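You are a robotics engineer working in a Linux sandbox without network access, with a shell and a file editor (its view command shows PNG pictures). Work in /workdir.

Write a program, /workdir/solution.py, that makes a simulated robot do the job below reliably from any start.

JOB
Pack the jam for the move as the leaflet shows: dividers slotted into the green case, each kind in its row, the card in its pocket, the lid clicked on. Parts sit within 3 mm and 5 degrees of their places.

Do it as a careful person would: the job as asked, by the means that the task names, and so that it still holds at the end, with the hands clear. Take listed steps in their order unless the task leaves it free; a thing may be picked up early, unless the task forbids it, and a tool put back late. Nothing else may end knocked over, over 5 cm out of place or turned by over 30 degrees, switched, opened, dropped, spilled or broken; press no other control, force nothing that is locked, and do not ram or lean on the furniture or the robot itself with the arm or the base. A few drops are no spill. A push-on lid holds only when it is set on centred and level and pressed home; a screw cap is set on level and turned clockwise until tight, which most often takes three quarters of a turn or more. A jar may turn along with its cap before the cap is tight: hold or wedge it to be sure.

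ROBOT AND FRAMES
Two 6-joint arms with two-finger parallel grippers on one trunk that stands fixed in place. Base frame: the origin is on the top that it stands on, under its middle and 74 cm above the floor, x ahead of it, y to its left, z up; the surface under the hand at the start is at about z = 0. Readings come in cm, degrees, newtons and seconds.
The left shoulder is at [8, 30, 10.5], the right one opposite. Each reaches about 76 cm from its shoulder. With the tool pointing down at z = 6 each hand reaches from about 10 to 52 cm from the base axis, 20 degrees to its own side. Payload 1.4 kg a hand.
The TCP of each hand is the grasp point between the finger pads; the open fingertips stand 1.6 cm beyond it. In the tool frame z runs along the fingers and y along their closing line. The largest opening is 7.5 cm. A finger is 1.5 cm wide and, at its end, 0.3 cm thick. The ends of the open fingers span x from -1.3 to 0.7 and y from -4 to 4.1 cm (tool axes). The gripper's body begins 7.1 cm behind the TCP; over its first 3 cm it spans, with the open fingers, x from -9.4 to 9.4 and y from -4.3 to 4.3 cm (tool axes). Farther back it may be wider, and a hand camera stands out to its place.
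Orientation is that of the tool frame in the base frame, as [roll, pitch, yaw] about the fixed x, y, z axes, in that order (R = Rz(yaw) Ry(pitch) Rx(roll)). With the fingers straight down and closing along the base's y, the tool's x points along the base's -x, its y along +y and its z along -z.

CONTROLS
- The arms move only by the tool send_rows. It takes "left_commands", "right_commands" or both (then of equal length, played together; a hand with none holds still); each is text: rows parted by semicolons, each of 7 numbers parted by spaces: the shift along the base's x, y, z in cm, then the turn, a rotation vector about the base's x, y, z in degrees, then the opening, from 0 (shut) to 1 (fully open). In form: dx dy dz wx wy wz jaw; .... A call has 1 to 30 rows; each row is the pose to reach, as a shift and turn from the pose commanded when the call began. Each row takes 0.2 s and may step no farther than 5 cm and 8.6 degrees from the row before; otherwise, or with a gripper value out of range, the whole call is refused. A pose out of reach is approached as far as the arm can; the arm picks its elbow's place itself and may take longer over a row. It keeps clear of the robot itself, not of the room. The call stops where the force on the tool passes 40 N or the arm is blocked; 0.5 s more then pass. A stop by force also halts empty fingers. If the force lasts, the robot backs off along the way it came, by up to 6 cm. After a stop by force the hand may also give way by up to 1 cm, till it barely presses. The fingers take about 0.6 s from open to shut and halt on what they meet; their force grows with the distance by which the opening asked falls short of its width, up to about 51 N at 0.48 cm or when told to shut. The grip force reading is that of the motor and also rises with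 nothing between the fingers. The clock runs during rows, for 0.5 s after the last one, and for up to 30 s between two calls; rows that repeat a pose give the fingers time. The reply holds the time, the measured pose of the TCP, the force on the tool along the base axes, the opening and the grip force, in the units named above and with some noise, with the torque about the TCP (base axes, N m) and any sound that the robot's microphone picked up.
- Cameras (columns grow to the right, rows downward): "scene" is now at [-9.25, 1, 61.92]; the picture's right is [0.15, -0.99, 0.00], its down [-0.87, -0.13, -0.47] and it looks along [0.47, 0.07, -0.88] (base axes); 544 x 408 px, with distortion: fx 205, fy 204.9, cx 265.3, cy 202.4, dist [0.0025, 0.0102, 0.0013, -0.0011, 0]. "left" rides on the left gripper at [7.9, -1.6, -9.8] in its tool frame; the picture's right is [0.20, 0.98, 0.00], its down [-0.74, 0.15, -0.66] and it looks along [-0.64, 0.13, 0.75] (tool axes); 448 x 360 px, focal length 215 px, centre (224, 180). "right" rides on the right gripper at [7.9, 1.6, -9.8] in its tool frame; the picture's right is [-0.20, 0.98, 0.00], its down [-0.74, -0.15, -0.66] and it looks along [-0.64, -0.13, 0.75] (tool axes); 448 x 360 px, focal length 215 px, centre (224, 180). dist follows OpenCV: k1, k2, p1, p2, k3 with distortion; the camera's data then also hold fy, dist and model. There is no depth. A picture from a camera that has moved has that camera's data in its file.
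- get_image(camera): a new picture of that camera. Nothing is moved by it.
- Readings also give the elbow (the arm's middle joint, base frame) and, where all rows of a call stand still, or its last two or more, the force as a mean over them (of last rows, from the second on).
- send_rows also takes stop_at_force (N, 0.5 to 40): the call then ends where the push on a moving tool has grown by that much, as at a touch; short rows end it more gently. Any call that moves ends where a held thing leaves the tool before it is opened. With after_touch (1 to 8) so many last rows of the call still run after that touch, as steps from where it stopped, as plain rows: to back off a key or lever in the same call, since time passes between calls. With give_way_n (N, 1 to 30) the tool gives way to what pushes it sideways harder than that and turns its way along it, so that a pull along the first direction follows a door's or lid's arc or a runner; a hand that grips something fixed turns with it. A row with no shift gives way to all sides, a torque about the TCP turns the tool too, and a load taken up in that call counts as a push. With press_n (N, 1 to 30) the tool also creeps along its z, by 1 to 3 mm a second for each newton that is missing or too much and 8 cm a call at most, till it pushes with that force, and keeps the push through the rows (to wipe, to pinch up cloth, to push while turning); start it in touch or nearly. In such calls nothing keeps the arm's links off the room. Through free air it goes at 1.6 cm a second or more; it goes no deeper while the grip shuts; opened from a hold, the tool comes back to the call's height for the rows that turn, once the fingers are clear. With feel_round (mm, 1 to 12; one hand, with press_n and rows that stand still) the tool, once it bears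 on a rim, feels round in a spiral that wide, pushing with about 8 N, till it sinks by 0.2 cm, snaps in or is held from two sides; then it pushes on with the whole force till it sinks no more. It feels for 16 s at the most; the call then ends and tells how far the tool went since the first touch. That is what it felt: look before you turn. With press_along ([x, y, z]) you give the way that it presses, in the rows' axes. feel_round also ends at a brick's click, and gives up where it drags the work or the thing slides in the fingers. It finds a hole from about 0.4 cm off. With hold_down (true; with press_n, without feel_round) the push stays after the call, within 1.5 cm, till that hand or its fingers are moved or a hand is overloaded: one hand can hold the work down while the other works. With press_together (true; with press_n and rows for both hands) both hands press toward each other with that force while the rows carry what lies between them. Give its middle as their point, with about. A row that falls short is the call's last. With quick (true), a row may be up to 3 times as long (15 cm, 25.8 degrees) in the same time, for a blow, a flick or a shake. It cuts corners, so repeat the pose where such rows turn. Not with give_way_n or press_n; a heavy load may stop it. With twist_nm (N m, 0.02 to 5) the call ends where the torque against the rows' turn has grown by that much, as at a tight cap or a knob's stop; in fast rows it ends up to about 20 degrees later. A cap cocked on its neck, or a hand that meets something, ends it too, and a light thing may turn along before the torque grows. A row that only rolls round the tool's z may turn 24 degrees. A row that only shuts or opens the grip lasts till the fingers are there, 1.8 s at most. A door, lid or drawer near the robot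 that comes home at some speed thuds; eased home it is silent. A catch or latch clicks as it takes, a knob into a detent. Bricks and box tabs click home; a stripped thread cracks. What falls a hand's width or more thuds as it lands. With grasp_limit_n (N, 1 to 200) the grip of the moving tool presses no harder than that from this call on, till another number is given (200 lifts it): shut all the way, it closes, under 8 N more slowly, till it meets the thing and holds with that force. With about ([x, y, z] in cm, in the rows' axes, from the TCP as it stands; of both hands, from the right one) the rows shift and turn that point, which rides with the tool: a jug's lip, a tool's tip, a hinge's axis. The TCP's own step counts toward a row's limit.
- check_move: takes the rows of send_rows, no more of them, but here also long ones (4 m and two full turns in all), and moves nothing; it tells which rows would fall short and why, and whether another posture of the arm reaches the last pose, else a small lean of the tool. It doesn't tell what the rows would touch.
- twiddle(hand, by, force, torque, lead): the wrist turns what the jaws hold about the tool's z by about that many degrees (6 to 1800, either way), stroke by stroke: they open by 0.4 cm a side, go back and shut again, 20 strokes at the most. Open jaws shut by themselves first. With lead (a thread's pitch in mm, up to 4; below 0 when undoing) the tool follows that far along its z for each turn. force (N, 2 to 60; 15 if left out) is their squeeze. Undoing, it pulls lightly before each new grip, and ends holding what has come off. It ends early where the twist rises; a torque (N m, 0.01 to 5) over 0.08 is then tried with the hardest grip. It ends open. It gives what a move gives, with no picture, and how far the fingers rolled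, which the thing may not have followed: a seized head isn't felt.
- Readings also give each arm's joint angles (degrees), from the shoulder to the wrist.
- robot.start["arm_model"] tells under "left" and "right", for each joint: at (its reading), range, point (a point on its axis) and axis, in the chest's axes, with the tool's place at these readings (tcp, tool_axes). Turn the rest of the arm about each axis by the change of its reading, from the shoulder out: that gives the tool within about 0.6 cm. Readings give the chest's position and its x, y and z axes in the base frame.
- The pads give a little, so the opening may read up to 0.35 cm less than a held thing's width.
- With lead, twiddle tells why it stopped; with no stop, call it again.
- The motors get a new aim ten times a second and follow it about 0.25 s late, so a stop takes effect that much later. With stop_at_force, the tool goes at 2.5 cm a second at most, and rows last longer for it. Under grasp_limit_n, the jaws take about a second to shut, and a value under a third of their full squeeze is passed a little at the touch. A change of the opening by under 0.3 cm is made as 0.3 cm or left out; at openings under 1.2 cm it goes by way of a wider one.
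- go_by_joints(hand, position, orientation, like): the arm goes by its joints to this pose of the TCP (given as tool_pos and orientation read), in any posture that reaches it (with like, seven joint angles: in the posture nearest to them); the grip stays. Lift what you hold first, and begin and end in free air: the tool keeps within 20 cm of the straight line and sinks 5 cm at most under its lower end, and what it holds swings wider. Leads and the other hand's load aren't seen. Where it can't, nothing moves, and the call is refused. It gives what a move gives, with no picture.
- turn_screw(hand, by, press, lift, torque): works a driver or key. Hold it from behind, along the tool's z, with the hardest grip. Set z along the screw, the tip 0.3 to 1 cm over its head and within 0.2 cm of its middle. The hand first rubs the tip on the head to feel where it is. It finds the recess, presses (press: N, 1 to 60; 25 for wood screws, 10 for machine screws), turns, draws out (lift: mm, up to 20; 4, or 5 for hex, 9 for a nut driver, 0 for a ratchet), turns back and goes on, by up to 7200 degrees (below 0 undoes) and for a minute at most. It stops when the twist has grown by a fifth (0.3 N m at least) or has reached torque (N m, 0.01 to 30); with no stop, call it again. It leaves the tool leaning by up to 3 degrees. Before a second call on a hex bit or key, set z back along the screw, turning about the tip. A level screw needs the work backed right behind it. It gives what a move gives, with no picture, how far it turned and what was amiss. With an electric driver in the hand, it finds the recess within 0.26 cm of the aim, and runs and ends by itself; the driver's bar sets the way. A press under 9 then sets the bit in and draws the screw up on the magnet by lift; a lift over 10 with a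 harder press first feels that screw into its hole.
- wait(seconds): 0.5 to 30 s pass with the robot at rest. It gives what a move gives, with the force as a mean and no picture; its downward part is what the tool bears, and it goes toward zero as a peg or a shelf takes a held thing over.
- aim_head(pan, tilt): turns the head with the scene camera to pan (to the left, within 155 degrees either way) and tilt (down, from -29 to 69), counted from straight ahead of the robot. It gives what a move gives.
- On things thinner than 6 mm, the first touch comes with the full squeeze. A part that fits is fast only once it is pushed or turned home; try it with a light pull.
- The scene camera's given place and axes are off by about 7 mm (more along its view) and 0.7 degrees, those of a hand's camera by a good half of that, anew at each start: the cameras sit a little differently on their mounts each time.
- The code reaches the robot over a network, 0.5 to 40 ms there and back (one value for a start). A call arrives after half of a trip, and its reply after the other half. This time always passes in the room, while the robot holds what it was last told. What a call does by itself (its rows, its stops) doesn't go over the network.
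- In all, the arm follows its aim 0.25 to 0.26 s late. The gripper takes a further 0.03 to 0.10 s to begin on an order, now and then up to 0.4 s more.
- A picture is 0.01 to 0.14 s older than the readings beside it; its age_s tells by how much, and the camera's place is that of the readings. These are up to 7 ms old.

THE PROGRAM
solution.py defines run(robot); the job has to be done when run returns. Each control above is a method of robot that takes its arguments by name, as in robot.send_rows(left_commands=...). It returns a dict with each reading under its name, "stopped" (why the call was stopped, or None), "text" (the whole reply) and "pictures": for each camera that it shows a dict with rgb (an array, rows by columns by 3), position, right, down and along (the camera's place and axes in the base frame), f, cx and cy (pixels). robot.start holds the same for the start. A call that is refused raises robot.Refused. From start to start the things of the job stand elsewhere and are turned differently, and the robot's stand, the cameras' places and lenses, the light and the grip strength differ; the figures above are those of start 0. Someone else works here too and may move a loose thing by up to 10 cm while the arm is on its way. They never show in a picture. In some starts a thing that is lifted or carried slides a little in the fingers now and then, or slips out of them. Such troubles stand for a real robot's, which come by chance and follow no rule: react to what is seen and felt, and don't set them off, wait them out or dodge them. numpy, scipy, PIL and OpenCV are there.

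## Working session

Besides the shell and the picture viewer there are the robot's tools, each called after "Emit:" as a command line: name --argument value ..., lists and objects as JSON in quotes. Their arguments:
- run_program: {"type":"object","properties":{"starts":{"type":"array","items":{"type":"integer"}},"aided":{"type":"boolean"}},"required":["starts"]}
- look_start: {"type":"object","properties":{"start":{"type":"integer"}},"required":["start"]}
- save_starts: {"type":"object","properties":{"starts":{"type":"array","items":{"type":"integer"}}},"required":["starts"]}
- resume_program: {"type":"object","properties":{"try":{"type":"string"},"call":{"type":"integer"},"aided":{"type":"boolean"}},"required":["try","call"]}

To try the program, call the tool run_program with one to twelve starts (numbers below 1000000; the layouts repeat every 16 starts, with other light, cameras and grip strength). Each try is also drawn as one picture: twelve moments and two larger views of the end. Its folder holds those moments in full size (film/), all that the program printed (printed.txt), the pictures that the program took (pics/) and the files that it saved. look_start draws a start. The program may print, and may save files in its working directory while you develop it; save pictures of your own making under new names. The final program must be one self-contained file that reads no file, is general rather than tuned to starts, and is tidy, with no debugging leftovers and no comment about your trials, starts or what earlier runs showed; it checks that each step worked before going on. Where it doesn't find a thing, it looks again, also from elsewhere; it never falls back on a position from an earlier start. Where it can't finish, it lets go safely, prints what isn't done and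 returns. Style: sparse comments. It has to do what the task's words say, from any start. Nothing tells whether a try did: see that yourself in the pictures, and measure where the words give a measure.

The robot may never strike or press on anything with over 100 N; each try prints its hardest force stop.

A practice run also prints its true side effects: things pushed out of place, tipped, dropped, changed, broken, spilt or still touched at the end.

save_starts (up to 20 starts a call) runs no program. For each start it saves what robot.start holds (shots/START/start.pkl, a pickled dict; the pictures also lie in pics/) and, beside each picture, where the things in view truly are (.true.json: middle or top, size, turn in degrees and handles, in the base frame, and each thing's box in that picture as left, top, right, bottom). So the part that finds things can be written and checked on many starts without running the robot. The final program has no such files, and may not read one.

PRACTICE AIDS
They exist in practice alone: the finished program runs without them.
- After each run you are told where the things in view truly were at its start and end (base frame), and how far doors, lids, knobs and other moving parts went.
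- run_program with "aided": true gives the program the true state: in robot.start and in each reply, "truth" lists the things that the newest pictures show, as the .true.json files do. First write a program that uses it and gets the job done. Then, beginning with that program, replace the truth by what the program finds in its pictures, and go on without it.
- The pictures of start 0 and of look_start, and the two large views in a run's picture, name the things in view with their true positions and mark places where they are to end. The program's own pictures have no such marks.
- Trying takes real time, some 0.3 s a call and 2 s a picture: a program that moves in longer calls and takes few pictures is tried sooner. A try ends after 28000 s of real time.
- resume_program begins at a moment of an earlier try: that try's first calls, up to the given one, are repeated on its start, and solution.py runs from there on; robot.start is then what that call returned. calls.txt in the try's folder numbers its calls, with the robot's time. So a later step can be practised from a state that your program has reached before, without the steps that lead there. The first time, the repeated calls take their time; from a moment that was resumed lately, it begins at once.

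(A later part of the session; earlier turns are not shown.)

```bash
cd /workdir; cat src/things.py src/arm.py
```

```text
# ---------------------------------------------------------------- the things of the job

FLOOR, RIM, CELL, POCKET = 0.4, 5.2, 5.9, -10.27
JAR_TOP, LID_TOP, HANDLE_TOP, LID_SEAT = 6.8, 3.24, 5.6, 4.35
RACK_FLOOR, RACK_TOP = 0.8, 2.2


def frame(inner, outer, z0, z1):
    return [(-outer, outer, inner, outer, z0, z1), (-outer, outer, -outer, -inner, z0, z1),
            (inner, outer, -outer, outer, z0, z1), (-outer, -inner, -outer, outer, z0, z1)]


def plate(length, height, key):
    return Boxes([(-length / 2, length / 2, -0.15, 0.15, 0, height)], key, 0.35, close=hue,
                 crease=lambda p: (p[:, 2] == height) & (np.abs(p[:, 1]) > 0.1))


KINDS = {'cherry jar': red, 'peach jar': yellow, 'fig jar': purple}
SHAPES = {'case': [Boxes(frame(8.7, 8.95, 0, RIM) + frame(8.95, 9.6, 4.05, 4.33) + frame(8.95, 9.19, 4.33, 4.85)
                         + [(-8.95, 8.95, -8.95, 8.95, 0, FLOOR), (-3.6, 3.6, -10.72, -8.95, 0, 2.9)], green,
                         usable=lambda p: p[:, 2] > 0.5,
                         crease=lambda p: (np.abs(p[:, :2]).max(1) < 8.71) & (p[:, 2] > 5))],
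          'rack': [Boxes([(-5, 5, -7.5, 7.5, 0, RACK_TOP)], None)],
          'white divider': [plate(17.2, 4.4, pale)], 'blue divider': [plate(17.2, 4.4, blue)],
          'card': [plate(6.4, 6.8, red)],
          'lid': [Boxes([(-3.52, 3.52, -0.8, 0.8, LID_TOP, HANDLE_TOP)], green, 0.3, close=hue, rounding=0.42),
                  Boxes([(-9.57, 9.57, -9.57, 9.57, 0, LID_TOP)], pale, usable=lambda p: p[:, 2] == LID_TOP,
                        clear=True)],
          **{name: [Round([(2.45, 0, 5.6), (2.25, 5.6, JAR_TOP)], key)] for name, key in KINDS.items()}}

# The room a thing takes: blocks of half length, half width, height and rounding of the plan.
BULK = {'case': [(9.6, 9.6, 4.85, 0), (8.95, 8.95, RIM, 0), (3.6, 10.7, 3, 0)],
        'rack': [(5, 7.5, RACK_TOP, 0)],
        'white divider': [(8.6, 0.15, 4.4, 0)], 'blue divider': [(8.6, 0.15, 4.4, 0)],
        'card': [(3.2, 0.15, 6.8, 0)],
        'lid': [(9.6, 9.6, LID_TOP, 0), (3.5, 0.8, HANDLE_TOP, 0)],
        **dict.fromkeys(KINDS, [(0, 0, 5.7, 2.45), (0, 0, JAR_TOP, 2.25)])}
FALLEN = dict.fromkeys(KINDS, pose(spin(1, 90), (-3.4, 0, 2.45)))


def skin(block):
    """Points round the foot and the top of a block."""
    a, b, height, radius = block
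    if radius:
        plan = spin(2, np.arange(0, 360, 30))[:, :, 0] * radius
    else:
        xs, ys = (np.linspace(-h, h, int(h / 1.2) + 2) for h in (a, b))
        plan = np.array([(x, y, 0) for x in xs for y in ys if x in xs[[0, -1]] or y in ys[[0, -1]]])
    return np.vstack([plan, plan + UP * height])


def distance(points, T, block):
    a, b, height, radius = block
    p = (points - T[:3, 3]) @ T[:3, :3]
    x, y, z = np.abs(p[..., 0]) - a, np.abs(p[..., 1]) - b, np.abs(p[..., 2] - height / 2) - height / 2
    plan = np.hypot(np.maximum(x, 0), np.maximum(y, 0)) + np.minimum(np.maximum(x, y), 0) - radius
    return np.hypot(np.maximum(plan, 0), np.maximum(z, 0)) + np.minimum(np.maximum(plan, z), 0)


class Belief:
    """One Gaussian over the arms' errors and the places of the things on the table."""

    def __init__(self):
        self.x, self.P = np.zeros(0), np.zeros((0, 0))

    def add(self, mean, sigma):
        slot = len(self.x) + np.arange(len(mean))
        self.x, self.P = np.r_[self.x, mean], np.pad(self.P, (0, len(mean)))
        self.loosen(slot, sigma)
        return slot

    def loosen(self, slot, sigma):
        self.P[slot, slot] += np.square(sigma)

    def fade(self, slot, keep, sigma):
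        self.x[slot] *= keep
        self.P[slot] *= keep
        self.P[:, slot] *= keep
        self.loosen(slot, np.multiply(sigma, np.sqrt(1 - keep ** 2)))

    def update(self, G, prior, fit):
        gain = self.P @ G.T @ np.linalg.inv(prior)
        self.x = self.x + gain @ fit.x
        self.P = self.P - gain @ (prior - fit.cov) @ gain.T
        self.P = (self.P + self.P.T) / 2


class Thing:
    """Rests on the table, upright or fallen, or rides at `local` on a carrier: the rack, the case or a hand."""

    def __init__(self, belief, name):
        self.belief, self.name, self.shapes, self.bulk = belief, name, SHAPES[name], BULK[name]
        self.skin, self.middle = skin(self.bulk[0]), UP * self.bulk[-1][2] / 2
        self.slot = belief.add(np.zeros(3), np.ones(3))
        self.carrier, self.local = None, None
        self.known = self.seen = self.fallen = False

    @property
    def rest(self):
        return FALLEN[self.name] if self.fallen else np.eye(4)

    @property
    def spot(self):
        return flat(*self.belief.x[self.slot])

    @property
    def T(self):
        return self.carrier.T @ self.local if self.carrier else self.spot @ self.rest

    @property
    def xy(self):
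        return apply(self.T, self.middle)[:2]

    @property
    def bottom(self):
        return apply(self.T, self.skin)[:, 2].min()

    def stand(self, spot, sigma, fallen=False):
        self.belief.fade(self.slot, 0.0, sigma)
        self.belief.x[self.slot] = spot[0, 3], spot[1, 3], heading(spot)
        self.carrier, self.known, self.fallen = None, True, fallen

    def ride(self, carrier, local):
        self.carrier, self.local, self.known = carrier, local, True

    def lose(self):
        self.stand(flat(*self.xy, heading(self.T)), (3, 3, 20))
        self.known, self.seen = False, True


# ---------------------------------------------------------------- arms

PAD = np.array([-0.05, 0, 0.85])


class Trouble(Exception):
    pass


class Lost(Trouble):
    def __init__(self, thing, how='is not where it was'):
        super().__init__('the %s %s' % (thing.name, how))
        self.thing = thing


def fingers(points, width):
    """Points of the +y finger, given from its pad, on both fingers."""
    points = np.add(points, [0, width / 2, 0])
    return np.vstack([points, points * [1, -1, 1]])


class Arm:
    """Moves one arm. Joint angles q are as read; poses are the best guess of the true ones."""
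    STIFFNESS = np.array([80, 80, 80, 10, 10, 10])
    FRICTION = np.array([0.25, 0.25, 0.3, 0.3, 0.35, 0.45])
    PLAY = np.array([0.14, 0, 0, 0, 0.06, 0.03])
    RIPPLE = np.array([0.07, 0.08, 0.1, 0.15, 0.12, 0.15])
    MOUNT = pose(Rotation.from_matrix([[-0.2028, -0.7385, -0.643], [0.9792, -0.153, -0.1332],
                                       [0, -0.6567, 0.7541]]).as_matrix(), [7.86, 1.62, -9.72])
    FINGER = np.array([(0.57, 0.28, 1.52), (0.6, 0.75, -1.23), (0.62, 2.53, -5.5), (0.62, 2.53, -7),
                       (0.32, 0.01, 1.55), (-0.98, -0.03, 0.97), (-5.67, 0.28, -4.22)])
    FINGER_SKIN = np.array([(0.45, 0.28, 1.5), (0.45, 0, 1.5), (-1, 0.35, 0.95), (0.6, 0.5, 0.2), (0.6, 0.75, -1.2),
                            (0.6, 1.3, -2.6), (0.6, 1.9, -4), (0.6, 2.5, -5.5), (-2, 0.5, -0.2), (-3.2, 0.8, -1.5),
                            (-4.4, 1.3, -2.9), (-5.7, 1.8, -4.2), (-2.5, 2, -4.5)])
    BODY = np.array([(x, y, -8.2, 2.2) for x in (-1.5, -7) for y in (-4, 0, 4)]
                    + [(-4.4, 0, -11.5, 4.5), (-4.4, 0, -16, 4), (3, 0, -11.5, 1.5)])

    def __init__(self, world, name):
        self.world, self.name, self.belief = world, name, world.belief
        self.chain = Chain(world.robot.start['arm_model'][name])
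        self.slot = self.belief.add(np.r_[np.zeros(12), 0.3, 0.15, 0.9, np.zeros(6)],
                                    np.r_[[4] * 6, [0.5] * 9, self.RIPPLE])
        self.mount = self.MOUNT
        if name == 'left':
            self.mount = np.diag([1, -1, 1, 1]) @ self.MOUNT @ np.diag([-1, 1, 1, 1])
        self.read(world.robot.start)
        self.aim, self.command, self.q_seen = self.chain.fk(self.q), self.q, self.q
        self.jaw, self.held, self.held_width = 1.0, None, 0.0
        self.slack, self.bias, self.lift = np.zeros(6), np.zeros(6), 0.0

    def read(self, reply):
        R = Rotation.from_euler('xyz', reply[self.name + '_orientation'], degrees=True).as_matrix()
        self.q = self.chain.ik(pose(R, reply[self.name + '_tool_pos']))
        self.width, self.force = reply[self.name + '_width'], np.array(reply[self.name + '_force'])

    # The true joint angles differ from the readings by offsets, slopes, sag and a local ripple.

    def error(self, q, x=None):
        x = self.belief.x[self.slot] if x is None else x
        T, joints = self.chain.links(q)
        reach = norm((joints - self.chain.base)[..., :2])
        mass = 0.82 * reach[..., 3] + 0.18 * norm((T[..., :3, 3] - self.chain.base)[..., :2])
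        lever = np.stack([mass + 0.6 * reach[..., 1], mass - reach[..., 1], mass - reach[..., 2]], -1)
        sag = (x[..., 12:15] * lever / [40, 25, 8]) @ np.eye(6)[1:4]
        return x[..., :6] + x[..., 6:12] * (q - [0, 10, 90, 70, 0, 0]) / 60 + sag + x[..., 15:]

    def true_q(self, x=None):
        return self.q + self.error(self.q, x) - self.PLAY * self.slack

    @property
    def T(self):
        return self.chain.fk(self.true_q())

    def forward(self, q):
        return self.chain.links(q + self.error(q))

    def solve(self, T):
        q = self.chain.ik(T)
        return q - self.error(q - self.belief.x[self.slot[:6]])

    def solve_leaning(self, T, pivot, margin=1.5, most=45):
        """Joint angles for poses T, leant outward about `pivot` (tool frame) as far as reach needs."""
        point = T[..., :3, :3] @ pivot + T[..., :3, 3]
        away = point - self.chain.base
        bearing = spin(2, np.degrees(np.arctan2(away[..., 1], away[..., 0])))[..., None, :, :]
        leans = most * np.linspace(0, 1, 16) ** 2
        R = bearing @ spin(1, -leans) @ np.swapaxes(bearing, -1, -2) @ T[..., None, :3, :3]
        q = self.solve(pose(R, point[..., None, :] - R @ pivot))
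        ok = self.chain.margin(q) > margin
        first = ok.argmax(-1)
        return (np.take_along_axis(q, first[..., None, None], -2)[..., 0, :],
                np.where(ok.any(-1), leans[first], np.inf))

    def spheres(self, q, width):
        """Centres and radii for the hand, then the same for the upper arm and the forearm."""
        T, joints = self.forward(q)
        tips = fingers(self.FINGER_SKIN, width)
        hand = np.vstack([np.c_[tips, np.zeros(len(tips))], self.BODY, np.r_[self.mount[:3, 3] + [0.4, 0, -0.8], 1.9]])
        steps = np.linspace(0, 1, 5)[:, None]
        links = np.concatenate([joints[..., i:i + 1, :] * (1 - steps) + joints[..., i + 1:i + 2, :] * steps
                                for i in (0, 1)], -2)
        return apply(T, hand[:, :3]), hand[:, 3], links, 4.5

    def clearance(self, q, width=None, ignore=(), load=None, floor=0.0):
        """Least distance of the arm and its load (points in the tool frame) from everything else."""
        hand, radii, links, thickness = self.spheres(q, self.width if width is None else width)
        if load is not None:
            hand = np.concatenate([hand, apply(self.forward(q)[0], load)], -2)
            radii = np.r_[radii, np.zeros(len(load))]
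        own = norm(hand[..., None, :] - links[..., None, :4, :]).min(-1) - thickness - 1
        room = np.minimum(np.minimum(self.world.room(hand, ignore, self), own), hand[..., 2] - floor) - radii
        far = self.world.room(links[..., 3:, :], self.world.things, self) - thickness
        return np.minimum(room.min(-1), far.min(-1))

    def load(self):
        return apply(self.held.local, self.held.skin) if self.held else None

    # Motion

    def give(self, q):
        """How far the soft joints yield to each newton that the pads bear, in degrees."""
        height = (self.chain.fk(q[..., None, :] + np.eye(7, 6) * 1e-3) @ np.r_[PAD, 1])[..., 2]
        return np.degrees(np.degrees(height[..., :6] - height[..., 6:]) * 10 / self.STIFFNESS)

    def send(self, path, lift=None):
        """Commands rows of joint angles and upward forces; returns why the robot stopped, if it did."""
        lift = np.full(len(path), self.lift) if lift is None else lift
        aims = np.clip(path + self.give(path) * lift[:, None], self.chain.lo + 0.3, self.chain.hi - 0.3)
        for chunk in np.array_split(np.arange(len(path)), -(-len(path) // 20)):
            part, poses, before = path[chunk], moved(self.chain.fk(aims[chunk]), self.bias), self.q
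            rows = np.c_[gap(self.aim, poses), np.full(len(part), self.jaw)]
            text = '; '.join(' '.join('%.3f' % value for value in row) for row in rows)
            reply = self.world.robot.send_rows(**{self.name + '_commands': text})
            self.world.note(reply)
            for step in np.diff(np.vstack([before, part[:-3], self.q]), axis=0):
                self.slack = np.clip(self.slack + step / np.maximum(self.PLAY, 0.05), -1, 1)
            stop = reply['stopped'] or next((key for key in reply if 'out of reach' in key), None)
            if stop:
                self.aim, self.command, self.bias = self.chain.fk(self.q), self.q, np.zeros(6)
            else:
                self.aim, self.command = poses[-1], part[-1]
            if self.held and ('left the tool' in (stop or '') or self.width < self.held_width - 0.6):
                raise Lost(self.drop(), 'slipped out of the fingers')
            if stop:
                return stop
        return None

    def drop(self):
        thing, self.held, self.lift = self.held, None, 0.0
        thing.lose()
        return thing

    def follow(self, waypoints, speed):
        """Eases through joint waypoints, leading each joint by its friction."""
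        knots = np.vstack([self.command, waypoints])
        fine = np.linspace(0, len(knots) - 1, 30 * len(knots))
        dense = np.stack([np.interp(fine, np.arange(len(knots)), column) for column in knots.T], 1)
        poses = self.chain.fk(dense)
        steps = gap(poses[:-1], poses[1:])
        length = np.r_[0, np.cumsum(np.maximum(norm(steps[:, :3]), norm(steps[:, 3:]) / 1.8) / speed + 1e-9)]
        rows = np.arange(int(length[-1]) + 3)
        pace = np.cumsum(np.minimum(np.minimum(rows + 1, len(rows) - rows), 2.5))
        path = np.stack([np.interp(pace / pace[-1] * length[-1], length, column) for column in dense.T], 1)
        trend = path - np.vstack([self.q, self.q, self.q, path])[:len(path)]
        return self.send(path + (self.FRICTION + self.PLAY) * np.tanh(trend / 0.1))

    def line(self, T, pivot=np.zeros(3), speed=2.0):
        """Takes `pivot` (tool frame) straight to its place at pose T, leaning only where it must."""
        start = self.T @ pose(p=pivot)
        step = gap(start, T @ pose(p=pivot))
        parts = np.linspace(0, 1, int(norm(step[:3]) + norm(step[3:]) / 5) + 2)[1:]
        poses = np.array([moved(start, step * part) for part in parts]) @ pose(p=-pivot)
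        path, lean = self.solve_leaning(poses, pivot)
        if np.isinf(lean).any():
            raise Trouble('the %s arm is at the end of its reach' % self.name)
        return self.follow(path, speed)

    def settle(self, T, pivot=np.zeros(3), within=0.08, tries=4):
        """Shakes the joints free of their friction until the readings put the tool at T."""
        goal = self.solve_leaning(T, pivot)[0]
        want = self.chain.fk(goal)
        if norm(gap(self.chain.fk(self.q), want) / [1, 1, 1, 3, 3, 3]) > 0.6:
            self.line(T, pivot)
        shake = np.outer(np.linspace(0.6, 0, 6) * [1, -1, 1, -1, 1, -1], [1, 1, -1, 1, 1, 1])
        for attempt in range(tries + 1):
            now = self.chain.fk(self.q - self.PLAY * self.slack)
            off = norm(gap(now @ pose(p=pivot), want @ pose(p=pivot)) * [1, 1, 0.6, 0.1, 0.1, 0.13])
            if off < within or attempt == tries:
                return off
            self.bias = self.bias + np.clip(0.7 * gap(now, want), -0.3, 0.3) * (attempt > 0)
            self.send(goal + shake)

    def travel(self, goal):
        """Goes to joint angles by the shortest of some lifted routes that keeps clear."""
        def lifted(q, height, pull):
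            T = self.forward(q)[0]
            inward = (self.chain.base - T[:3, 3]) * [1, 1, 0]
            T = pose(p=UP * height + inward * (pull - 28 * pull / norm(inward))) @ T
            via, lean = self.solve_leaning(T, np.zeros(3), 3)
            return via if np.isfinite(lean) else q

        best, load, ignore = (-np.inf, None), self.load(), [self.held]
        ends = self.clearance(np.array([self.q, goal]), None, ignore, load, JAR_TOP)
        for height, pull in [(0, 0), (2, 0), (4, 0), (3, 0.5), (7, 0), (7, 0.5), (7, 1), (12, 0), (12, 1), (17, 1)]:
            knots = np.array([self.q, lifted(self.q, height, pull), lifted(goal, height, pull), goal])
            path = np.vstack([np.linspace(a, b, n) for a, b, n in zip(knots, knots[1:], (6, 40, 6))])
            tips = self.forward(path)[0][:, :3, 3]
            wanted = np.minimum(2.0, np.minimum(ends[0] - 0.2 + 0.2 * norm(tips - tips[0]),
                                                ends[1] - 0.2 + 0.2 * norm(tips - tips[-1])))
            spare = (self.clearance(path, None, ignore, load, JAR_TOP) - wanted).min()
            if spare > best[0]:
                best = spare, knots
            if spare >= 0:
                break
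        if best[0] < -1.2:
            raise Trouble('the %s arm has no free way' % self.name)
        self.bias = np.zeros(6)
        stop = self.follow(best[1][1:], 3.0 if self.held else 4.0)
        if stop:
            raise Trouble('the %s arm was stopped: %s' % (self.name, stop))

    def open_to(self, width):
        self.jaw = min(width / 7.5, 1.0)
        rows = '; '.join(['0 0 0 0 0 0 %.3f' % self.jaw] * 2)
        self.world.note(self.world.robot.send_rows(**{self.name + '_commands': rows}))

    def parking(self, bearing=100):
        goal = self.solve(flat(*self.chain.base[:2], bearing * self.chain.side) @ pose(DOWN, (24, 0, 14)))
        return np.clip(goal, self.chain.lo + 3, self.chain.hi - 3)

    def park(self, bearing=100):
        if np.abs(self.parking(bearing) - self.q).max() > 8:
            self.travel(self.parking(bearing))

    # The hand camera

    def calibrate_camera(self):
        """Finds how the camera sits on its mount from the fingers' edges at three openings."""
        start, prior, x = self.mount, np.diag([0.35, 0.35, 0.5, 0.35, 0.35, 0.35]) ** 2, np.zeros(6)
        near = -self.chain.side
        for width in (7.5, 4.2, 1.6):
            self.open_to(width)
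            pic = self.world.picture(self.name)
            edges = [(a, b, n, side) for a, b, n in ((0, 1, 12), (1, 2, 24)) for side in (1, -1)]
            edges += [(6, 5, 24, -near), (5, 4, 3, -near)] * (width > 3.5) + [(6, 5, 24, near)] * (width > 7)
            points, ways = [], []
            for a, b, n, side in edges:
                a, b = (self.FINGER[[a, b]] + [0, self.width / 2, 0]) * [1, side, 1]
                points.append(a + np.linspace(0.12, 0.88, n)[:, None] * (b - a))
                ways.append(np.tile((b - a) / norm(b - a) * side, (n, 1)))
            points, ways = np.vstack(points), np.vstack(ways)

            def place(y):
                return inv(start @ twist(x + y))

            fit = Fit(pic, lambda y, _: [(dark, points, picture_normals(pic, place(y), points, ways)[1])],
                      place, prior, (25, 20, 14, 10, 5, 3, 2) if not x.any() else (6, 3, 2))
            if fit.share > 0.5:
                x, prior = x + fit.x, fit.cov + np.eye(6) * 1e-5
        self.mount = start @ twist(x)
        return x.any()

    def look(self):
        """A picture from the hand, with the gripper masked."""
        pic = self.world.picture(self.name)
        self.belief.fade(self.slot[15:], 0.9 * np.exp(-norm(self.q - self.q_seen) / 30), self.RIPPLE)
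        self.q_seen, pic.T, pic.arm = self.q, self.T @ self.mount, self
        pic.hidden[283:] = 1
        F = self.FINGER
        for part in ([F[0], F[1], F[4], F[5], F[0] * [1, 0, 1], F[1] * [1, 0, 1], F[5] + [0, 0.35, 0], (-3, 0, -1.3)],
                     [F[1], F[2], F[3], F[6], F[1] * [1, 0, 1], F[3] * [1, 0, 1], (-3, 0, -1.3), (-5.7, 1.5, -5)]):
            for finger in np.split(fingers(part, self.width), 2):
                pic.hide(apply(inv(self.mount), finger), 2)
        return pic
```

```bash
cd /workdir; cat src/world.py src/survey.py
```

```text
# ---------------------------------------------------------------- finding things

class World:
    # What a thing is sought by: a colour, its height, the size of its patch, the turn it repeats at, a pass mark.
    MARKS = {'case': (green, 3, 9, 90, 0.3), 'rack': (blue, 4, 6, 360, 0.3), 'lid': (green, 4.5, 3, 180, 0.45),
             **{name: (key, 4, 3, 360, 0.45) for name, key in KINDS.items()}}

    def __init__(self, robot):
        self.robot, self.belief, self.heard = robot, Belief(), ''
        self.arms = [Arm(self, name) for name in ('left', 'right')]
        self.case, self.rack, self.lid = (Thing(self.belief, name) for name in ('case', 'rack', 'lid'))
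        self.plates = [Thing(self.belief, name) for name in ['white divider'] * 2 + ['blue divider'] * 2 + ['card']]
        for i, plate in enumerate(self.plates):
            plate.ride(self.rack, shift(0, 6 - 3 * i, RACK_FLOOR))
        self.jars = [Thing(self.belief, name) for name in KINDS for _ in range(3)]
        self.things = [self.case, self.rack, self.lid] + self.plates + self.jars
        self.leaflet, self.head, self.pocket, self.refuted = (46.0, 0.0, 70.0), np.eye(4), np.zeros(4), []

    def note(self, reply):
        self.heard += str(reply.get('heard') or '')
        for arm in self.arms:
            arm.read(reply)

    def picture(self, camera):
        return Picture(self.robot.get_image(camera=camera)['pictures'][camera])

    def present(self):
        return [t for t in self.things if t.known and (t.carrier not in self.things or t.carrier.known)]

    def room(self, points, ignore=(), arm=None):
        """Distance of points from the table, the fixtures, the things and the other arm."""
        x, y, half = self.leaflet
        blocks = [(np.eye(4), (0, 0, 10, 5.5)), (shift(-1), (0, 0, 70, 4)),
                  (shift(x, y) @ pose(spin(1, 25)) @ shift(15), (15, half, 36, 0))]
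        blocks += [(pose(p=a.chain.base), block) for a in self.arms for block in ((0, 0, 10, 5), (3.6, 10, 6.5, 0))]
        blocks += [(t.T, block) for t in self.present() if t not in ignore for block in t.bulk]
        room = points[..., 2]
        for T, block in blocks:
            room = np.minimum(room, distance(points, T, block))
        for other in self.arms:
            if arm and other is not arm:
                hand, radii, links, thickness = other.spheres(other.q, other.width)
                centres = np.vstack([hand[radii > 1.5], links])
                sizes = np.r_[radii[radii > 1.5], [thickness] * len(links)]
                room = np.minimum(room, (norm(points[..., None, :] - centres) - sizes - 1).min(-1))
        return room

    def outlines(self, pic, thing, T, close=False):
        """Edges of a thing at pose T in the camera, less those that other things cover or blur."""
        own = [t for t in self.things if t is thing or t.carrier is thing]
        others = [t for t in self.present() if t not in own and norm(t.xy - thing.xy) < 30]
        near = [(t, shape, T @ inv(thing.T) @ t.T if t in own else inv(pic.T) @ t.T)
                for t in own + others for shape in t.shapes]
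        groups, shown = [], own[1:] if thing is self.rack else [thing]
        if self.lid.carrier or not pic.arm:
            shown += [t for t in own[1:] if t in self.jars]
        elif thing is self.case:
            shown += [t for t in own[1:] if t in self.plates[:4]]
        for _, shape, Ts in [n for n in near if n[0] in shown]:
            for key, points, n in shape.outline(pic, Ts, close):
                P = apply(Ts, points)
                uv, free = pic.project(P), np.ones(len(P), bool)
                rays = pic.rays(np.vstack([uv - 2.5 * n, uv + 2.5 * n]))
                for _, other, To in near:
                    if other is not shape or To is not Ts:
                        depth = other.depth(To, rays).reshape(2, -1).min(0)
                        free &= other.clear | (depth > (1e9 if other.key is key else P[:, 2] - 0.05))
                groups.append((key, apply(inv(T), P[free]), n[free]))
        return groups

    def measure(self, pic, thing, reaches=(8, 4, 2, 2), start=None):
        """Fits a thing on the table in a hand's picture; returns the fit and a way to accept it."""
        arm, belief = pic.arm, self.belief
        x = belief.x[arm.slot]
        camera = arm.T @ arm.mount
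        G = np.zeros((9, len(belief.x)))
        G[:6, arm.slot] = gap(camera, arm.chain.fk(arm.true_q(x + np.eye(len(x)) * 1e-3)) @ arm.mount).T * 1e3
        G[6:, thing.slot] = np.eye(3)
        prior = G @ belief.P @ G.T + np.diag([0.03] * 3 + [0.2, 0.2, 0.08] + [0.01] * 3) ** 2
        at = belief.x[thing.slot]

        def place(y):
            return inv(moved(camera, y[:6])) @ flat(*(at + y[6:])) @ thing.rest

        def accept():
            belief.update(G, prior, fit)
            pic.T = arm.T @ arm.mount

        first = None if start is None else np.r_[np.zeros(6), start[:2, 3] - at[:2], wrap(heading(start) - at[2])]
        fit = Fit(pic, lambda y, close: self.outlines(pic, thing, place(y), close), place, prior, reaches, first)
        return fit, accept

    def refit(self, pic, thing, pivot, sigma, reaches=(8, 4, 2, 2), guess=np.zeros(6)):
        """Fits a thing on its carrier, free to shift and to turn about `pivot` in its own axes."""
        start = inv(pic.T) @ thing.T

        def change(y):
            return pose(p=pivot) @ twist(guess + y) @ pose(p=-pivot)

        fit = Fit(pic, lambda y, close: self.outlines(pic, thing, start @ change(y), close),
                  lambda y: start @ change(y), np.diag(np.square(sigma)), reaches)
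        return fit, thing.local @ change(fit.x)

    def search(self, pic, thing, around, span, step, turns, least=12):
        """The spot near `around` where the thing's colour best stops at its outline, and a score."""
        offsets = np.arange(-span, span + 1e-6, step)
        grid = np.stack(np.meshgrid(offsets, offsets, [0]), -1).reshape(-1, 1, 3)
        if thing in self.jars:
            return self.match(pic, thing, around, grid, turns if thing.fallen else [0])
        margin = int(np.ceil(0.6 * step * pic.f[0] / norm(around[:3, 3] + 4 * UP - pic.T[:3, 3])))
        disc = cv2.getStructuringElement(cv2.MORPH_ELLIPSE, (2 * margin + 1,) * 2)
        best, images = (-1.0, around), {}
        for turn in turns:
            spot = around @ flat(0, 0, turn)
            T = spot @ thing.rest
            total, count = np.zeros(len(grid)), np.zeros(len(grid))
            for key, points, n in self.outlines(pic, thing, inv(pic.T) @ T):
                if key in (bright, hue, jam) or not len(points):
                    continue
                if key not in images:
                    image = cv2.GaussianBlur(key(pic.rgb).astype(np.float32), (0, 0), 0.3 * margin)
                    images[key] = cv2.dilate(image, disc), image
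                P = apply(T, points)
                edge = pic.pixels(P + grid)
                outside = pic.pixels(pic.on_plane(pic.pixels(P) + (margin + 1.5) * n, P[:, 2]) + grid)
                seen = pic.shows(edge) & pic.shows(outside)
                total += ((pic.sample(edge, images[key][0]) - pic.sample(outside, images[key][1])) * seen).sum(1)
                count += seen.sum(1)
            score = total / np.maximum(count, max(0.8 * count[len(grid) // 2], least))
            if score.max() > best[0]:
                best = score.max(), pose(p=grid[score.argmax(), 0]) @ spot
        return best

    def match(self, pic, jar, around, grid, turns):
        """As search, by areas: the cap has its colour, and the body stands out from the table."""
        window = np.stack(np.meshgrid(*[np.linspace(-5.2, 5.2, 27)] * 2, [0]), -1).reshape(-1, 3)
        eye = apply(around @ jar.rest, jar.middle) - pic.T[:3, 3]
        window = window @ Rotation.align_vectors([eye], [UP])[0].as_matrix().T
        uv = pic.pixels(pic.T[:3, 3] + eye + 2 * window)
        if pic.shows(uv).sum() < 30:
            return 0.0, around
        table = np.median(hue(pic.sample(uv[pic.shows(uv), None])), 0)
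        image = np.dstack([jar.shapes[0].key(pic.rgb), ramp(norm(hue(pic.rgb) - table), 0.2, 0.45)]).astype(np.float32)
        best = (-1.0, around)
        for turn in turns:
            T = around @ flat(0, 0, turn) @ jar.rest
            points = apply(T, jar.middle) + window
            depths = jar.shapes[0].depths(inv(pic.T) @ T, pic.rays(pic.pixels(points)))
            cap, whole = depths[:, 1] < depths[:, 0], np.isfinite(depths.min(1))
            about = cv2.dilate(whole.reshape(27, 27).astype(np.uint8), np.ones((5, 5))).ravel() > whole
            parts = np.stack([cap, whole & ~cap, about], 1) * 1.0
            uv = pic.pixels(points + grid)
            seen = pic.shows(uv)
            count = np.maximum(seen @ parts, 0.6 * parts.sum(0) + 1)
            colour, odd = (np.moveaxis(pic.sample(uv, image), -1, 0) * seen) @ parts / count
            score = np.minimum(colour[:, 0], 0.5 * (colour @ [1, -0.3, -1] + odd @ [0, 1, -0.7]))
            if score.max() > best[0]:
                best = score.max(), pose(p=grid[score.argmax(), 0]) @ around @ flat(0, 0, turn)
        return best

    # The scene camera

    def scene_pictures(self):
        pictures = []
        for pan in (50, -50, 0):
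            self.note(self.robot.aim_head(pan=pan, tilt=58))
            pictures.append(self.picture('scene'))
            pictures[-1].T = pictures[-1].T @ self.head
            self.mask_arms(pictures[-1])
        return pictures

    def mask_arms(self, pic):
        cube = np.array([(x, y, z) for x in (-1, 1) for y in (-1, 1) for z in (-1, 1)]) * 0.75
        pieces = [([UP * 2], 5), ([UP * 2, (-10, 0, 35)], 2.5)]
        for arm in self.arms:
            hand, radii, links, thickness = arm.spheres(arm.q, arm.width)
            pieces += [([arm.chain.base + UP * 3, links[0]], thickness), (links[:5], thickness),
                       (links[5:], thickness), ([links[-1], hand[radii.argmax()]], thickness), (hand, 2)]
        for centres, radius in pieces:
            points = apply(inv(pic.T), (np.array(centres)[:, None] + cube * radius).reshape(-1, 3))
            if points[:, 2].min() > 3:
                pic.hide(points, 1)

    def table_grid(self, step):
        x, y = np.meshgrid(np.arange(-6, 70, step), np.arange(-78, 78, step), indexing='ij')
        return np.stack([x, y, 0 * x], -1)

    def plan_view(self, pictures, key, grid):
        """A colour at the grid's points: the mean of the pictures that show them, else nan."""
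        total = count = 0
        for pic in pictures:
            uv = pic.pixels(grid)
            seen = pic.shows(uv)
            total, count = total + key(pic.sample(uv)) * seen, count + seen
        return np.where(count > 0, total / np.maximum(count, 1), np.nan)

    def find_leaflet(self, pictures):
        """Its foot is a straight step from the table's wood to pale card."""
        grid = self.table_grid(0.5)
        wood = np.nan_to_num(self.plan_view(pictures, lambda c: ramp(chroma(c)[1], -0.13, -0.22), grid), nan=0.5)
        across = cv2.blur(wood, (80, 1))
        step = cv2.blur(np.roll(across, 3, 0) - np.roll(across, -3, 0), (1, 3))
        i, j = np.unravel_index(np.where(grid[..., 0] > 35, step, -1).argmax(), step.shape)
        sides = np.convolve(wood[i + 4:i + 16].mean(0), np.r_[[1] * 10, [-1] * 89, [1] * 10], 'same')
        j = np.where(np.abs(np.arange(len(sides)) - j) < 40, sides, -np.inf).argmax()
        self.leaflet = grid[i, j, 0] - 0.5, grid[i, j, 1], 23.0

    def behind_leaflet(self, pic, points):
        x, y, half = self.leaflet
        foot = pic.on_plane(pic.pixels(points), 0.0)
        return (points[..., 0] > x - 2) & (np.abs(points[..., 1] - y) < half - 3 + 0.15 * (foot[..., 0] - x))

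    def seeds(self, pictures, key, height, size):
        grid = self.table_grid(0.5) + UP * height
        amount = np.nan_to_num(self.plan_view(pictures, key, grid)) * ~self.behind_leaflet(pictures[-1], grid)
        amount = cv2.GaussianBlur(amount, (0, 0), size)
        for _ in range(3):
            point = grid.reshape(-1, 3)[amount.argmax()]
            amount *= norm(grid - point) > 8
            yield point[:2]

    def without_known(self, pictures):
        """The pictures with everything masked that has been accounted for."""
        pictures = [copy.deepcopy(pic) for pic in pictures]
        for pic in pictures:
            for thing in self.present():
                points = apply(inv(pic.T) @ thing.T, np.vstack([skin(block) for block in thing.bulk]))
                if points[:, 2].min() > 10 and thing is not self.rack:
                    pic.hide(points, 1)
        return pictures

    def best_view(self, pictures, thing):
        views = [p.pixels(apply(thing.T, thing.skin)) for p in pictures]
        return pictures[np.argmax([p.shows(uv, 10).sum() - norm(uv - p.centre).mean() / 300
                                   for p, uv in zip(pictures, views)])]

    def hidden(self, pictures, thing):
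        pic = self.best_view(pictures, thing)
        return pic.shows(pic.pixels(apply(thing.T, thing.skin))).mean() < 0.9

    def gone(self, pictures, thing):
        pic = self.best_view(pictures, thing)
        score = self.search(pic, thing, thing.spot, 1.5, 0.3, (-3, 0, 3))[0]
        return score < self.MARKS[thing.name][-1] and not self.hidden(pictures, thing)

    def seek(self, pictures, thing):
        """Finds a thing where its colour shows, or near where it was last."""
        key, height, size, period, enough = self.MARKS[thing.name]
        last, turns, best = thing.spot, np.arange(0, period, 15 if thing in self.jars else 7.5), (enough, None, False)
        pictures = self.without_known(pictures)
        seeds = list(self.seeds(pictures, key, height, size))
        if thing.seen:
            seeds += [last[:2, 3] + (x, y) for x in (-8, 0, 8) for y in (-8, 0, 8)]
            turns = heading(last) + np.arange(-45, 46, 7.5) if thing in (self.case, self.rack) else turns
        for fallen in (False, True)[:1 + (thing.seen and thing.name in FALLEN)]:
            for seed in seeds:
                thing.stand(flat(*seed), (1, 1, 4), fallen)
                pic = self.best_view(pictures, thing)
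                spot = self.search(pic, thing, thing.spot, 4.2, 0.6, turns, 30)[1]
                score, spot = self.search(pic, thing, spot, 0.9, 0.3, np.arange(-6, 7, 2), 30)
                ends = apply(spot @ thing.rest, [(0, 0, 0), 2 * thing.middle])
                score -= 0.15 * sum(norm(ends - wrong).max() < 2 for wrong in self.refuted)
                if score > best[0]:
                    best = score, spot @ flat(*self.scene_fit(pic, thing, spot).x), fallen
        thing.stand(last if best[1] is None else best[1], (0.7, 0.7, 3), best[2])
        thing.known = best[1] is not None
        thing.seen |= thing.known
        return best[0]

    def scene_fit(self, pic, thing, spot):
        def place(y):
            return inv(pic.T) @ spot @ flat(*y) @ thing.rest

        return Fit(pic, lambda y, _: self.outlines(pic, thing, place(y)), place, np.diag([0.3, 0.3, 16]), (3, 2))

    def pocket_evidence(self, pic):
        """For each side of the case, how much green shows where a pocket would stand out."""
        pocket = np.array([(x, y, z) for x in range(-3, 4) for y, z in ((-10.6, 2.8), (-10.5, 1.5), (-10.2, 2.9))])
        T, evidence = inv(pic.T) @ self.case.T, np.zeros(4)
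        for side in range(4):
            uv = pic.project(apply(T @ flat(0, 0, 90 * side), pocket))
            bare = np.isinf(self.case.shapes[0].depth(T @ flat(0, 0, 90 * side + 180), pic.rays(uv)))
            evidence[side] = ((green(pic.sample(uv[:, None])[:, 0]) - 0.55) * (bare & pic.shows(uv))).sum()
        return evidence

    def turn_to_pocket(self, evidence):
        self.pocket = self.pocket + evidence
        self.belief.x[self.case.slot[2]] += 90 * self.pocket.argmax()
        self.pocket = np.roll(self.pocket, -self.pocket.argmax())

    def calibrate_head(self, pictures):
        """How the scene camera sits on the head, from the case as the hands have measured it."""
        x, prior = np.zeros(6), np.diag([0.7, 0.7, 1.2, 0.7, 0.7, 0.7]) ** 2
        for pic in pictures:
            def place(y):
                return inv(pic.T @ twist(x + y)) @ self.case.T

            fit = Fit(pic, lambda y, _: self.outlines(pic, self.case, place(y)), place, prior, (10, 6, 3, 2))
            if fit.share > 0.5:
                x, prior = x + fit.x, fit.cov + np.diag([0.1] * 3 + [0.15] * 3) ** 2
        return twist(x)

    def cap_scores(self, pic, key, grid):
        """How much each point looks like the middle of a cap that ends on its far side."""
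        image = key(pic.rgb).astype(np.float32)
        away = (grid - pic.T[:3, 3]) * [1, 1, 0]
        away /= norm(away)[..., None] + 1e-6
        side = np.cross(UP, away)

        def ring(radius, angles):
            uv = [pic.pixels(grid + radius * (np.cos(a) * away + np.sin(a) * side)) for a in np.radians(angles)]
            seen = np.array([pic.shows(u) for u in uv])
            total = (np.array([pic.sample(u, image) for u in uv]) * seen).sum(0)
            return total / np.maximum(seen.sum(0), 1), seen.mean(0)

        inside, seen = ring(1.65, range(0, 360, 30))
        outside, seen_outside = ring(2.85, range(-100, 101, 25))
        return (0.8 * inside + 0.2 * ring(0, [0])[0] - outside) * (seen > 0.7) * (seen_outside > 0.6)

    def find_jars(self, pictures):
        grid = self.table_grid(0.4) + UP * JAR_TOP
        allowed = ~self.behind_leaflet(pictures[-1], grid)
        for thing in [self.case] + self.plates:
            if thing in self.present():
                allowed &= distance(grid - UP * 4.5, thing.T, thing.bulk[0]) > 1.5
        for name, key in KINDS.items():
            score = np.max([self.cap_scores(pic, key, grid) for pic in pictures], 0) * allowed
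            for jar in sorted((j for j in self.jars if j.name == name and not j.carrier), key=lambda j: not j.seen):
                if not jar.seen and score.max() > 0.75:
                    jar.stand(flat(*grid.reshape(-1, 3)[score.argmax(), :2]), (0.8, 0.8, 1))
                    jar.seen = True
                away = norm(grid[..., :2] - jar.xy)
                if jar.known and (jar.fallen or not self.hidden(pictures, jar) and (score * (away < 2)).max() < 0.5):
                    jar.lose()
                score *= (away > 4.4) | (not jar.known)

    def find_case(self, pictures):
        self.seek(pictures, self.case)
        if self.case.known:
            self.turn_to_pocket(sum(self.pocket_evidence(pic) for pic in pictures))

    def survey(self, pictures):
        """Checks the things that are known and seeks the others."""
        stocked = any(plate.carrier is self.rack for plate in self.plates)
        for thing in [self.case] + [self.rack] * stocked + [self.lid] * (not self.lid.carrier):
            if thing.known and self.gone(pictures, thing):
                thing.lose()
            if not thing.known:
                self.seek(pictures, thing)
        self.find_jars(pictures[-3:])
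        self.find_jars(pictures)
        for thing in self.jars:
            if not thing.known:
                self.seek(pictures, thing)
```

```bash
cd /workdir; cat src/dbg.py src/ex6.py src/ex9.py dev.py show.py ed.py build.sh
```

```text
import sys, pickle, time, traceback, functools
np.set_printoptions(precision=2, suppress=True, linewidth=190)
LOG, TRUTH, T0 = [], {}, time.time()
TN = {'case': 'jam case', 'rack': 'slotted block', 'lid': 'clear lid', 'card': 'fragile card'}
def truth_pose(t):
    T = flat(*t['centre'][:2], t['yaw'], t['foot_top_z'][0])
    return T @ shift(0, .6) if t['name'] == 'jam case' else T
def tr_of(th, tr=None):
    n = TN.get(th.name, th.name.replace(' jar', ' jam jar'))
    c = [t for t in (TRUTH.get('now') if tr is None else tr) or [] if t['name'] == n]
    mid = apply(th.T, UP * th.bulk[-1][2] / 2)
    return min(c, key=lambda t: norm(mid - t['centre'])) if c else None
def rel(w, th):
    """true - believed middle of a thing, relative to the case, in the case's axes; yaw error; true tilt"""
    t, c = tr_of(th), tr_of(w.case) or TRUTH.get('case')
    if not t or not c: return ''
    TRUTH['case'] = c
    C = truth_pose(c); mid = apply(th.T, UP * th.bulk[-1][2] / 2)
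    e = apply(inv(C), t['centre']) - apply(inv(w.case.T), mid)
    y = wrap(t['yaw'] - c['yaw'] - heading(th.T) + heading(w.case.T), 180) if 'jar' not in th.name else 0
    return ' | true %s err %s yaw %.1f tilt %.1f/%.1f' % (apply(inv(C), t['centre']), e, y, t['tilt'], tilt(th.T))
class Spy:
    def __init__(s, r): s.r, s.start, s.n, s.clock = r, r.start, 0, 0
    def __getattr__(s, k):
        if k == 'Refused': return s.r.Refused
        def call(**a):
            s.n += 1; rep = getattr(s.r, k)(**a); s.clock = rep.get('clock', s.clock)
            if k == 'get_image': TRUTH['now'] = rep.get('truth')
            for l in rep.get('text', '').split('\n'):
                if 'sound' in l or 'heard' in l or 'click' in l: print('HEARD', s.n, l, rep['right_force'], rep['left_force'])
            if rep.get('stopped'): print('STOP', s.n, rep['stopped'][:70])
            return rep
        return call
def state(w):
    return dict(things=[(t.known, t.T, t.carrier.name if t.carrier else None, t.local, t.fallen) for t in w.things], leaflet=w.leaflet,
                arms=[(a.q, a.width, a.mount, a.slack) for a in w.arms], x=w.belief.x.copy())
def hook(cls, name, after=None, before=None):
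    f = getattr(cls, name)
    def g(*a, **k):
        if before: before(*a, **k)
        r = f(*a, **k)
        if after: after(r, *a, **k)
        return r
    setattr(cls, name, g)
def keep(w, pic, tag):
    pic.n = w.robot.n
    LOG.append(dict(tag=tag, n=w.robot.n, pic={k: (cv2.imencode('.png', v.astype(np.uint8))[1] if k in ('rgb', 'hidden') else v.copy()) for k, v in vars(pic).items() if k not in ('arm', 'n')}, truth=TRUTH.get('now'), state=state(w)))
    if len(LOG) % 50 == 0: flush()
def flush():
    i = (len(LOG) - 1) // 50; pickle.dump(LOG[50 * i:], open('log%02d.pkl' % i, 'wb'))
    if len(LOG) % 50 == 0:
        for l in LOG: l['pic'] = None
OUT, BRIEF = sys.stdout, []
class Tee:
    f, line = open('debug.txt', 'w'), ''
    def write(s, x):
        s.f.write(x); s.line += x
        if s.line.endswith('\n'):
            if not s.line.startswith((' ', 'PLAN')): BRIEF.append(s.line)
            s.line = ''; s.f.flush()
    def flush(s): pass
def save(w):
    def pack(o): return {k: ('@', (w.things + w.arms).index(v)) if isinstance(v, (Thing, Arm)) else v for k, v in vars(o).items() if k not in ('world', 'belief', 'chain', 'shapes', 'robot', 'arms', 'things', 'plates', 'jars', 'troubles')}
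    pickle.dump(dict(objs=[pack(o) for o in w.things + w.arms + [w, w.belief]], model=w.robot.start['arm_model']), open('ckpt_%d.pkl' % w.robot.n, 'wb'))
def restore(robot, run, n):
    d = pickle.load(open('/workdir/runs/%s/ckpt_%d.pkl' % (run, n), 'rb')); s = Spy(robot); s.start = dict(robot.start, arm_model=d['model']); s.n = n
    if 'left_tool_pos' not in s.start: s.start.update(robot.wait(seconds=0.5)); s.n += 1
    w = Packer(s); all_ = w.things + w.arms
    for o, v in zip(all_ + [w, w.belief], d['objs']):
        for k, x in v.items(): setattr(o, k, all_[x[1]] if isinstance(x, tuple) and len(x) == 2 and isinstance(x[0], str) else x)
    return w
def debug_run(robot, body, resume=None):
    sys.stdout = Tee()
    hook(Arm, 'look', lambda r, a: keep(a.world, r, a.name))
    hook(World, 'mask_arms', lambda r, w, p: keep(w, p, 'scene'))
    hook(World, 'measure', lambda r, w, p, t, *a, **k: print('  %d see %s %s %s %.2f/%d' % (p.n, t.name, r[0].x[:6], r[0].x[6:], r[0].share, r[0].count)))
    hook(World, 'refit', lambda r, w, p, t, *a, **k: k or print('  %d refit %s %s %.2f/%d z %.2f%s' % (p.n, t.name, r[0].x, r[0].share, r[0].count, t.T[2, 3], rel(w, t))))
    hook(Arm, 'settle', lambda r, a, *x, **k: print('  settle %.2f lift %.2f' % (r, a.lift - a.give(a.q)[1:4] @ (a.q - a.command + a.give(a.q) * 0)[1:4] / (a.give(a.q)[1:4] ** 2).sum()), a.bias[:3]))
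    hook(Packer, 'plan', lambda r, w, *a: print('PLAN %.1f %s %s %s t=%.0f/%.0f' % (r[0], r[1].name, r[2].name, r[4:], w.robot.clock, time.time() - T0)))
    hook(World, 'seek', lambda r, w, p, t: print(' SEEK %s %.2f' % (t.name, r), t.known, t.fallen, w.belief.x[t.slot]))
    hook(Packer, 'relay', lambda r, w, *a: print('RELAY %.1f' % r[0], r[1].name, r[2].name, r[3].T[:3, 3], r[4:]))
    hook(Packer, 'check_load', lambda r, w, a, *x: norm(gap(TRUTH['l'], a.held.local) * [1, 1, 1, .1, .1, .1]) > .3 and print('SLID', w.robot.n, a.held.name, gap(TRUTH['l'], a.held.local)), lambda w, a, *x: TRUTH.update(l=a.held.local))
    hook(Packer, 'recover', None, lambda w, t: print('TROUBLE', w.robot.n, t))
    hook(Packer, 'put', None, lambda w, a, s: print(' PUT', w.robot.n, 'width', a.width))
    hook(Packer, 'bring', None, lambda w, *a: (save(w), print(' CKPT', w.robot.n)))
    hook(Packer, 'look_around', None, lambda w, *a: (save(w), print(' CKPT', w.robot.n)))
    hook(Packer, 'misfit', lambda r, w, a, t, s: print(' DONE' if apply(a.T, PAD)[2] > 9 else ' MISFIT' + ' held' * bool(a.held), t.name, r[0], '%.2f' % r[1], rel(w, t)))
    hook(Arm, 'drop', lambda r, a: print('DROP', a.world.robot.n, a.name, r.name, r.T[:3, 3], 'pad', apply(a.T, PAD)), lambda a: print('drop from', a.held.T[:3, 3]))
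    w = restore(robot, *resume) if resume else Packer(Spy(robot))
    try: body(w)
    except Exception: print(traceback.format_exc()[-900:])
    finally:
        flush(); sys.stdout = OUT; print(''.join(BRIEF)[-1500:])
        print('END t=%.0f/%.0f' % (w.robot.clock, time.time() - T0))
def final(w):
    tr = TRUTH.get('now') or []; c = [t for t in tr if t['name'] == 'jam case']
    if not c: return
    out = ''
    for t in tr:
        if t['name'] in ('jam case', 'slotted block', 'jam leaflet'): continue
        p = apply(inv(truth_pose(c[0])), t['centre'])
        if 'jar' in t['name']: want = np.round(p / CELL) * CELL * [1, 0, 0] + [0, {'c': CELL, 'p': 0, 'f': -CELL}[t['name'][0]], 3.8]
        else: want = {'w': [0, np.sign(p[1]) * 2.95, 2.6], 'b': [np.sign(p[0]) * 2.95, 0, 2.6], 'f': [0, -10.3, 3.8], 'c': [0, 0, 7.2]}[t['name'][0]]
        e = norm(p - want); out += ' %s%.0f' % (t['name'][0] + ('j' if 'jar' in t['name'] else ''), e * 100) + ('/%d' % t['tilt'] if t['tilt'] > 1 else '')
    print('FINAL', out)
def report(r, w, pictures):
    tr = [t for l in LOG if l['tag'] == 'scene' for t in l['truth'] or []]
    out = ''
    for th in [w.case, w.lid, w.plates[0]] + w.jars:
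        t = tr_of(th, tr)
        if t: out += ' %.1f/%s' % (norm(truth_pose(t)[:2, 3] - th.xy), '%.0f' % wrap(t['yaw'] - heading(th.T), 360 if th is w.case else 180) if 'jar' not in th.name else int(th.fallen) * 'F') if th.known else ' --'
    print(' SURVEY', w.pocket.round(), out)
def body(w):
    hook(World, 'survey', report)
    steps = list(w.steps())
    try:
        if RESUME:
            for things, sites in steps:
                for site in sites: site.thing = next((t for t in things if t.carrier is w.case and norm(t.T[:2, 3] - site.T[:2, 3]) < 1 and abs(wrap(heading(t.T) - heading(site.T))) < 45), None)
            steps = [s for s in steps if not all(site.thing for site in s[1])]
        else: w.prepare()
        for s in steps: w.fill(*s)
    except (Trouble, w.robot.Refused) as e: print('GIVE UP', e)
    finally:
        w.finish(); w.scene_pictures(); final(w)
RESUME = None
def run(robot): debug_run(robot, body, RESUME)
RNG, COUNT = np.random.default_rng(1), {}
def nth(k):
    COUNT[k] = COUNT.get(k, 0) + 1; return COUNT[k]
def displace(w, t, d):
    a = RNG.uniform(0, 6.28); w.belief.x[t.slot] += [d * np.cos(a), d * np.sin(a), RNG.uniform(-3, 3)]; print('FAKE MOVE', w.robot.n, t.name, d)
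def before_approach(w, arm, thing, *a):
    n = nth(thing.name)
    if (thing.name, n) == ('white divider', 2): displace(w, w.rack, 5)
    if (thing.name, n) == ('peach jar', 1): displace(w, thing, 4)
    if (thing.name, n) == ('lid', 1): displace(w, thing, 7)
def after_take(r, w, arm, thing, *a):
    n = nth('t' + thing.name)
    if (thing.name, n) in (('blue divider', 1), ('lid', 1)): displace(w, w.case, 5)
    if (thing.name, n) in (('cherry jar', 1), ('peach jar', 2), ('fig jar', 1)) and not thing.fallen:
        x, y = np.meshgrid(np.arange(18, 44, 2), np.arange(0, 50, 2) * arm.chain.side); P = np.stack([x, y, 0 * x + 20], -1).reshape(-1, 3) * [1., 1, .1]
        room = np.min([distance(P, t.T, t.bulk[0]) for t in w.present() if t is not thing and not t.carrier] + [norm(P - arm.chain.base) - 12], 0); p = P[room.argmax()]
        b = np.degrees(np.arctan2(*(p - arm.chain.base)[1::-1]))
        for _ in range(50):
            a = RNG.uniform(0, 360); T = pose(spin(2, a) @ spin(1, 32) @ spin(2, b - a), p * [1, 1, 0] + UP * 2) @ inv(thing.local)
            if arm.chain.margin(arm.solve(T)) > 5: break
        w.hover(arm, shift(z=6) @ T, PAD); arm.line(T, PAD); arm.held, arm.lift = None, 0; arm.open_to(7.5); thing.lose(); print('FAKE DROP', w.robot.n, thing.name, p[:2])
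        raise Lost(thing, 'was toppled')
hook(Packer, 'approach', None, before_approach); hook(Packer, 'take', after_take)
import pickle, json, glob, sys, numpy as np, cv2
from mont import mont
np.set_printoptions(precision=2,suppress=True,linewidth=170)
def load(*names):
    g={}
    exec(compile(''.join(open(f'/workdir/src/{n}.py').read() for n in names),'src','exec'),g)
    return g
def gam(x,g=0.7): return (255*(np.clip(x,0,255)/255.)**g).astype(np.uint8)
def canvas(pic,s=2): return cv2.resize(gam(pic.rgb[:,:,::-1]),None,fx=s,fy=s,interpolation=cv2.INTER_CUBIC)
def dots(im,uv,col,s=2,r=1):
    for p in np.asarray(uv).reshape(-1,2):
        if np.abs(p).max()<5000: cv2.circle(im,tuple(np.rint(((p+0.5)*s-0.5)*16).astype(int)),int(r*16),col,-1,cv2.LINE_AA,4)
def logs(run):
    L=[l for f in sorted(glob.glob(f'/workdir/runs/{run}/log??.pkl')) for l in pickle.load(open(f,'rb'))]
    return L
def mkpic(g,l):
    p=g['Picture'].__new__(g['Picture']); p.__dict__.update(l['pic']); p.rgb=cv2.imdecode(p.rgb,1).astype(np.float32); p.hidden=cv2.imdecode(p.hidden,0); p.arm=None; return p
def mkworld(g,l=None,start=0):
    class Rb: pass
    Rb.start=pickle.load(open(f'/workdir/shots/{start}/start.pkl','rb')); w=g['Packer'](Rb())
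    if l:
        s=l['state']; w.belief.x=s['x'].copy(); w.leaflet=s['leaflet']; by={'case':w.case,'rack':w.rack,'left':w.arms[0],'right':w.arms[1],None:None}
        for a,(q,wd,m,sl) in zip(w.arms,s['arms']): a.q,a.width,a.mount,a.slack=q,wd,m,sl
        for t,(k,T,c,loc,*fl) in zip(w.things,s["things"]):
            t.known,t.seen,t.carrier,t.local,t.fallen=k,k,by[c],loc,bool(fl and fl[0])
            if c in('left','right'): by[c].held=t
    return w
from dev import *
g=load('kin','vis','things','arm','world','survey','job','dbg'); globals().update(g)
ims=[];lab=[]
for a in sys.argv[1:]:
    r,ns=a.split(':'); L=logs(r)
    for n in map(int,ns.split(',')):
        l=min(L,key=lambda l:abs(l['n']-n)); w=mkworld(g,l); p=mkpic(g,l); im=canvas(p,1.25)
        for th in w.present():
            if th is not w.rack and apply(inv(p.T),th.T[:3,3])[2]>3 and (l['tag']=='scene' or norm(th.xy-p.T[:2,3])<22):
                for s in th.shapes:
                    for k,P,N in s.outline(p,inv(p.T)@th.T,True)[:1]: dots(im,p.pixels(apply(th.T,P[::2])),(255,0,255) if th.name!='fig jar' else (0,255,255),1.25,.8)
        ims.append(im if l['tag']=='scene' else im[:360]); lab.append(f"{r[4:]} {l['n']}")
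mont(ims,'v/a.png',3,1,labels=lab)
def sub(f,*pairs):
    f='/workdir/src/'+f+'.py'; s=open(f).read()
    for a,b in zip(pairs[::2],pairs[1::2]):
        assert s.count(a)==1,(f,a,s.count(a)); s=s.replace(a,b)
    open(f,'w').write(s)
def cut(f,a,b,new):
    f='/workdir/src/'+f+'.py'; s=open(f).read(); assert s.count(a)==1,(a,s.count(a)); i=s.index(a); j=s.index(b,i+len(a)) if b else len(s)
    open(f,'w').write(s[:i]+new+s[j:])
#!/bin/bash
cd /workdir/src; cat kin.py vis.py things.py arm.py world.py survey.py job.py $(for n in "$@"; do echo $n.py; done) > ../solution.py; python -m py_compile ../solution.py
python ../lint.py
```

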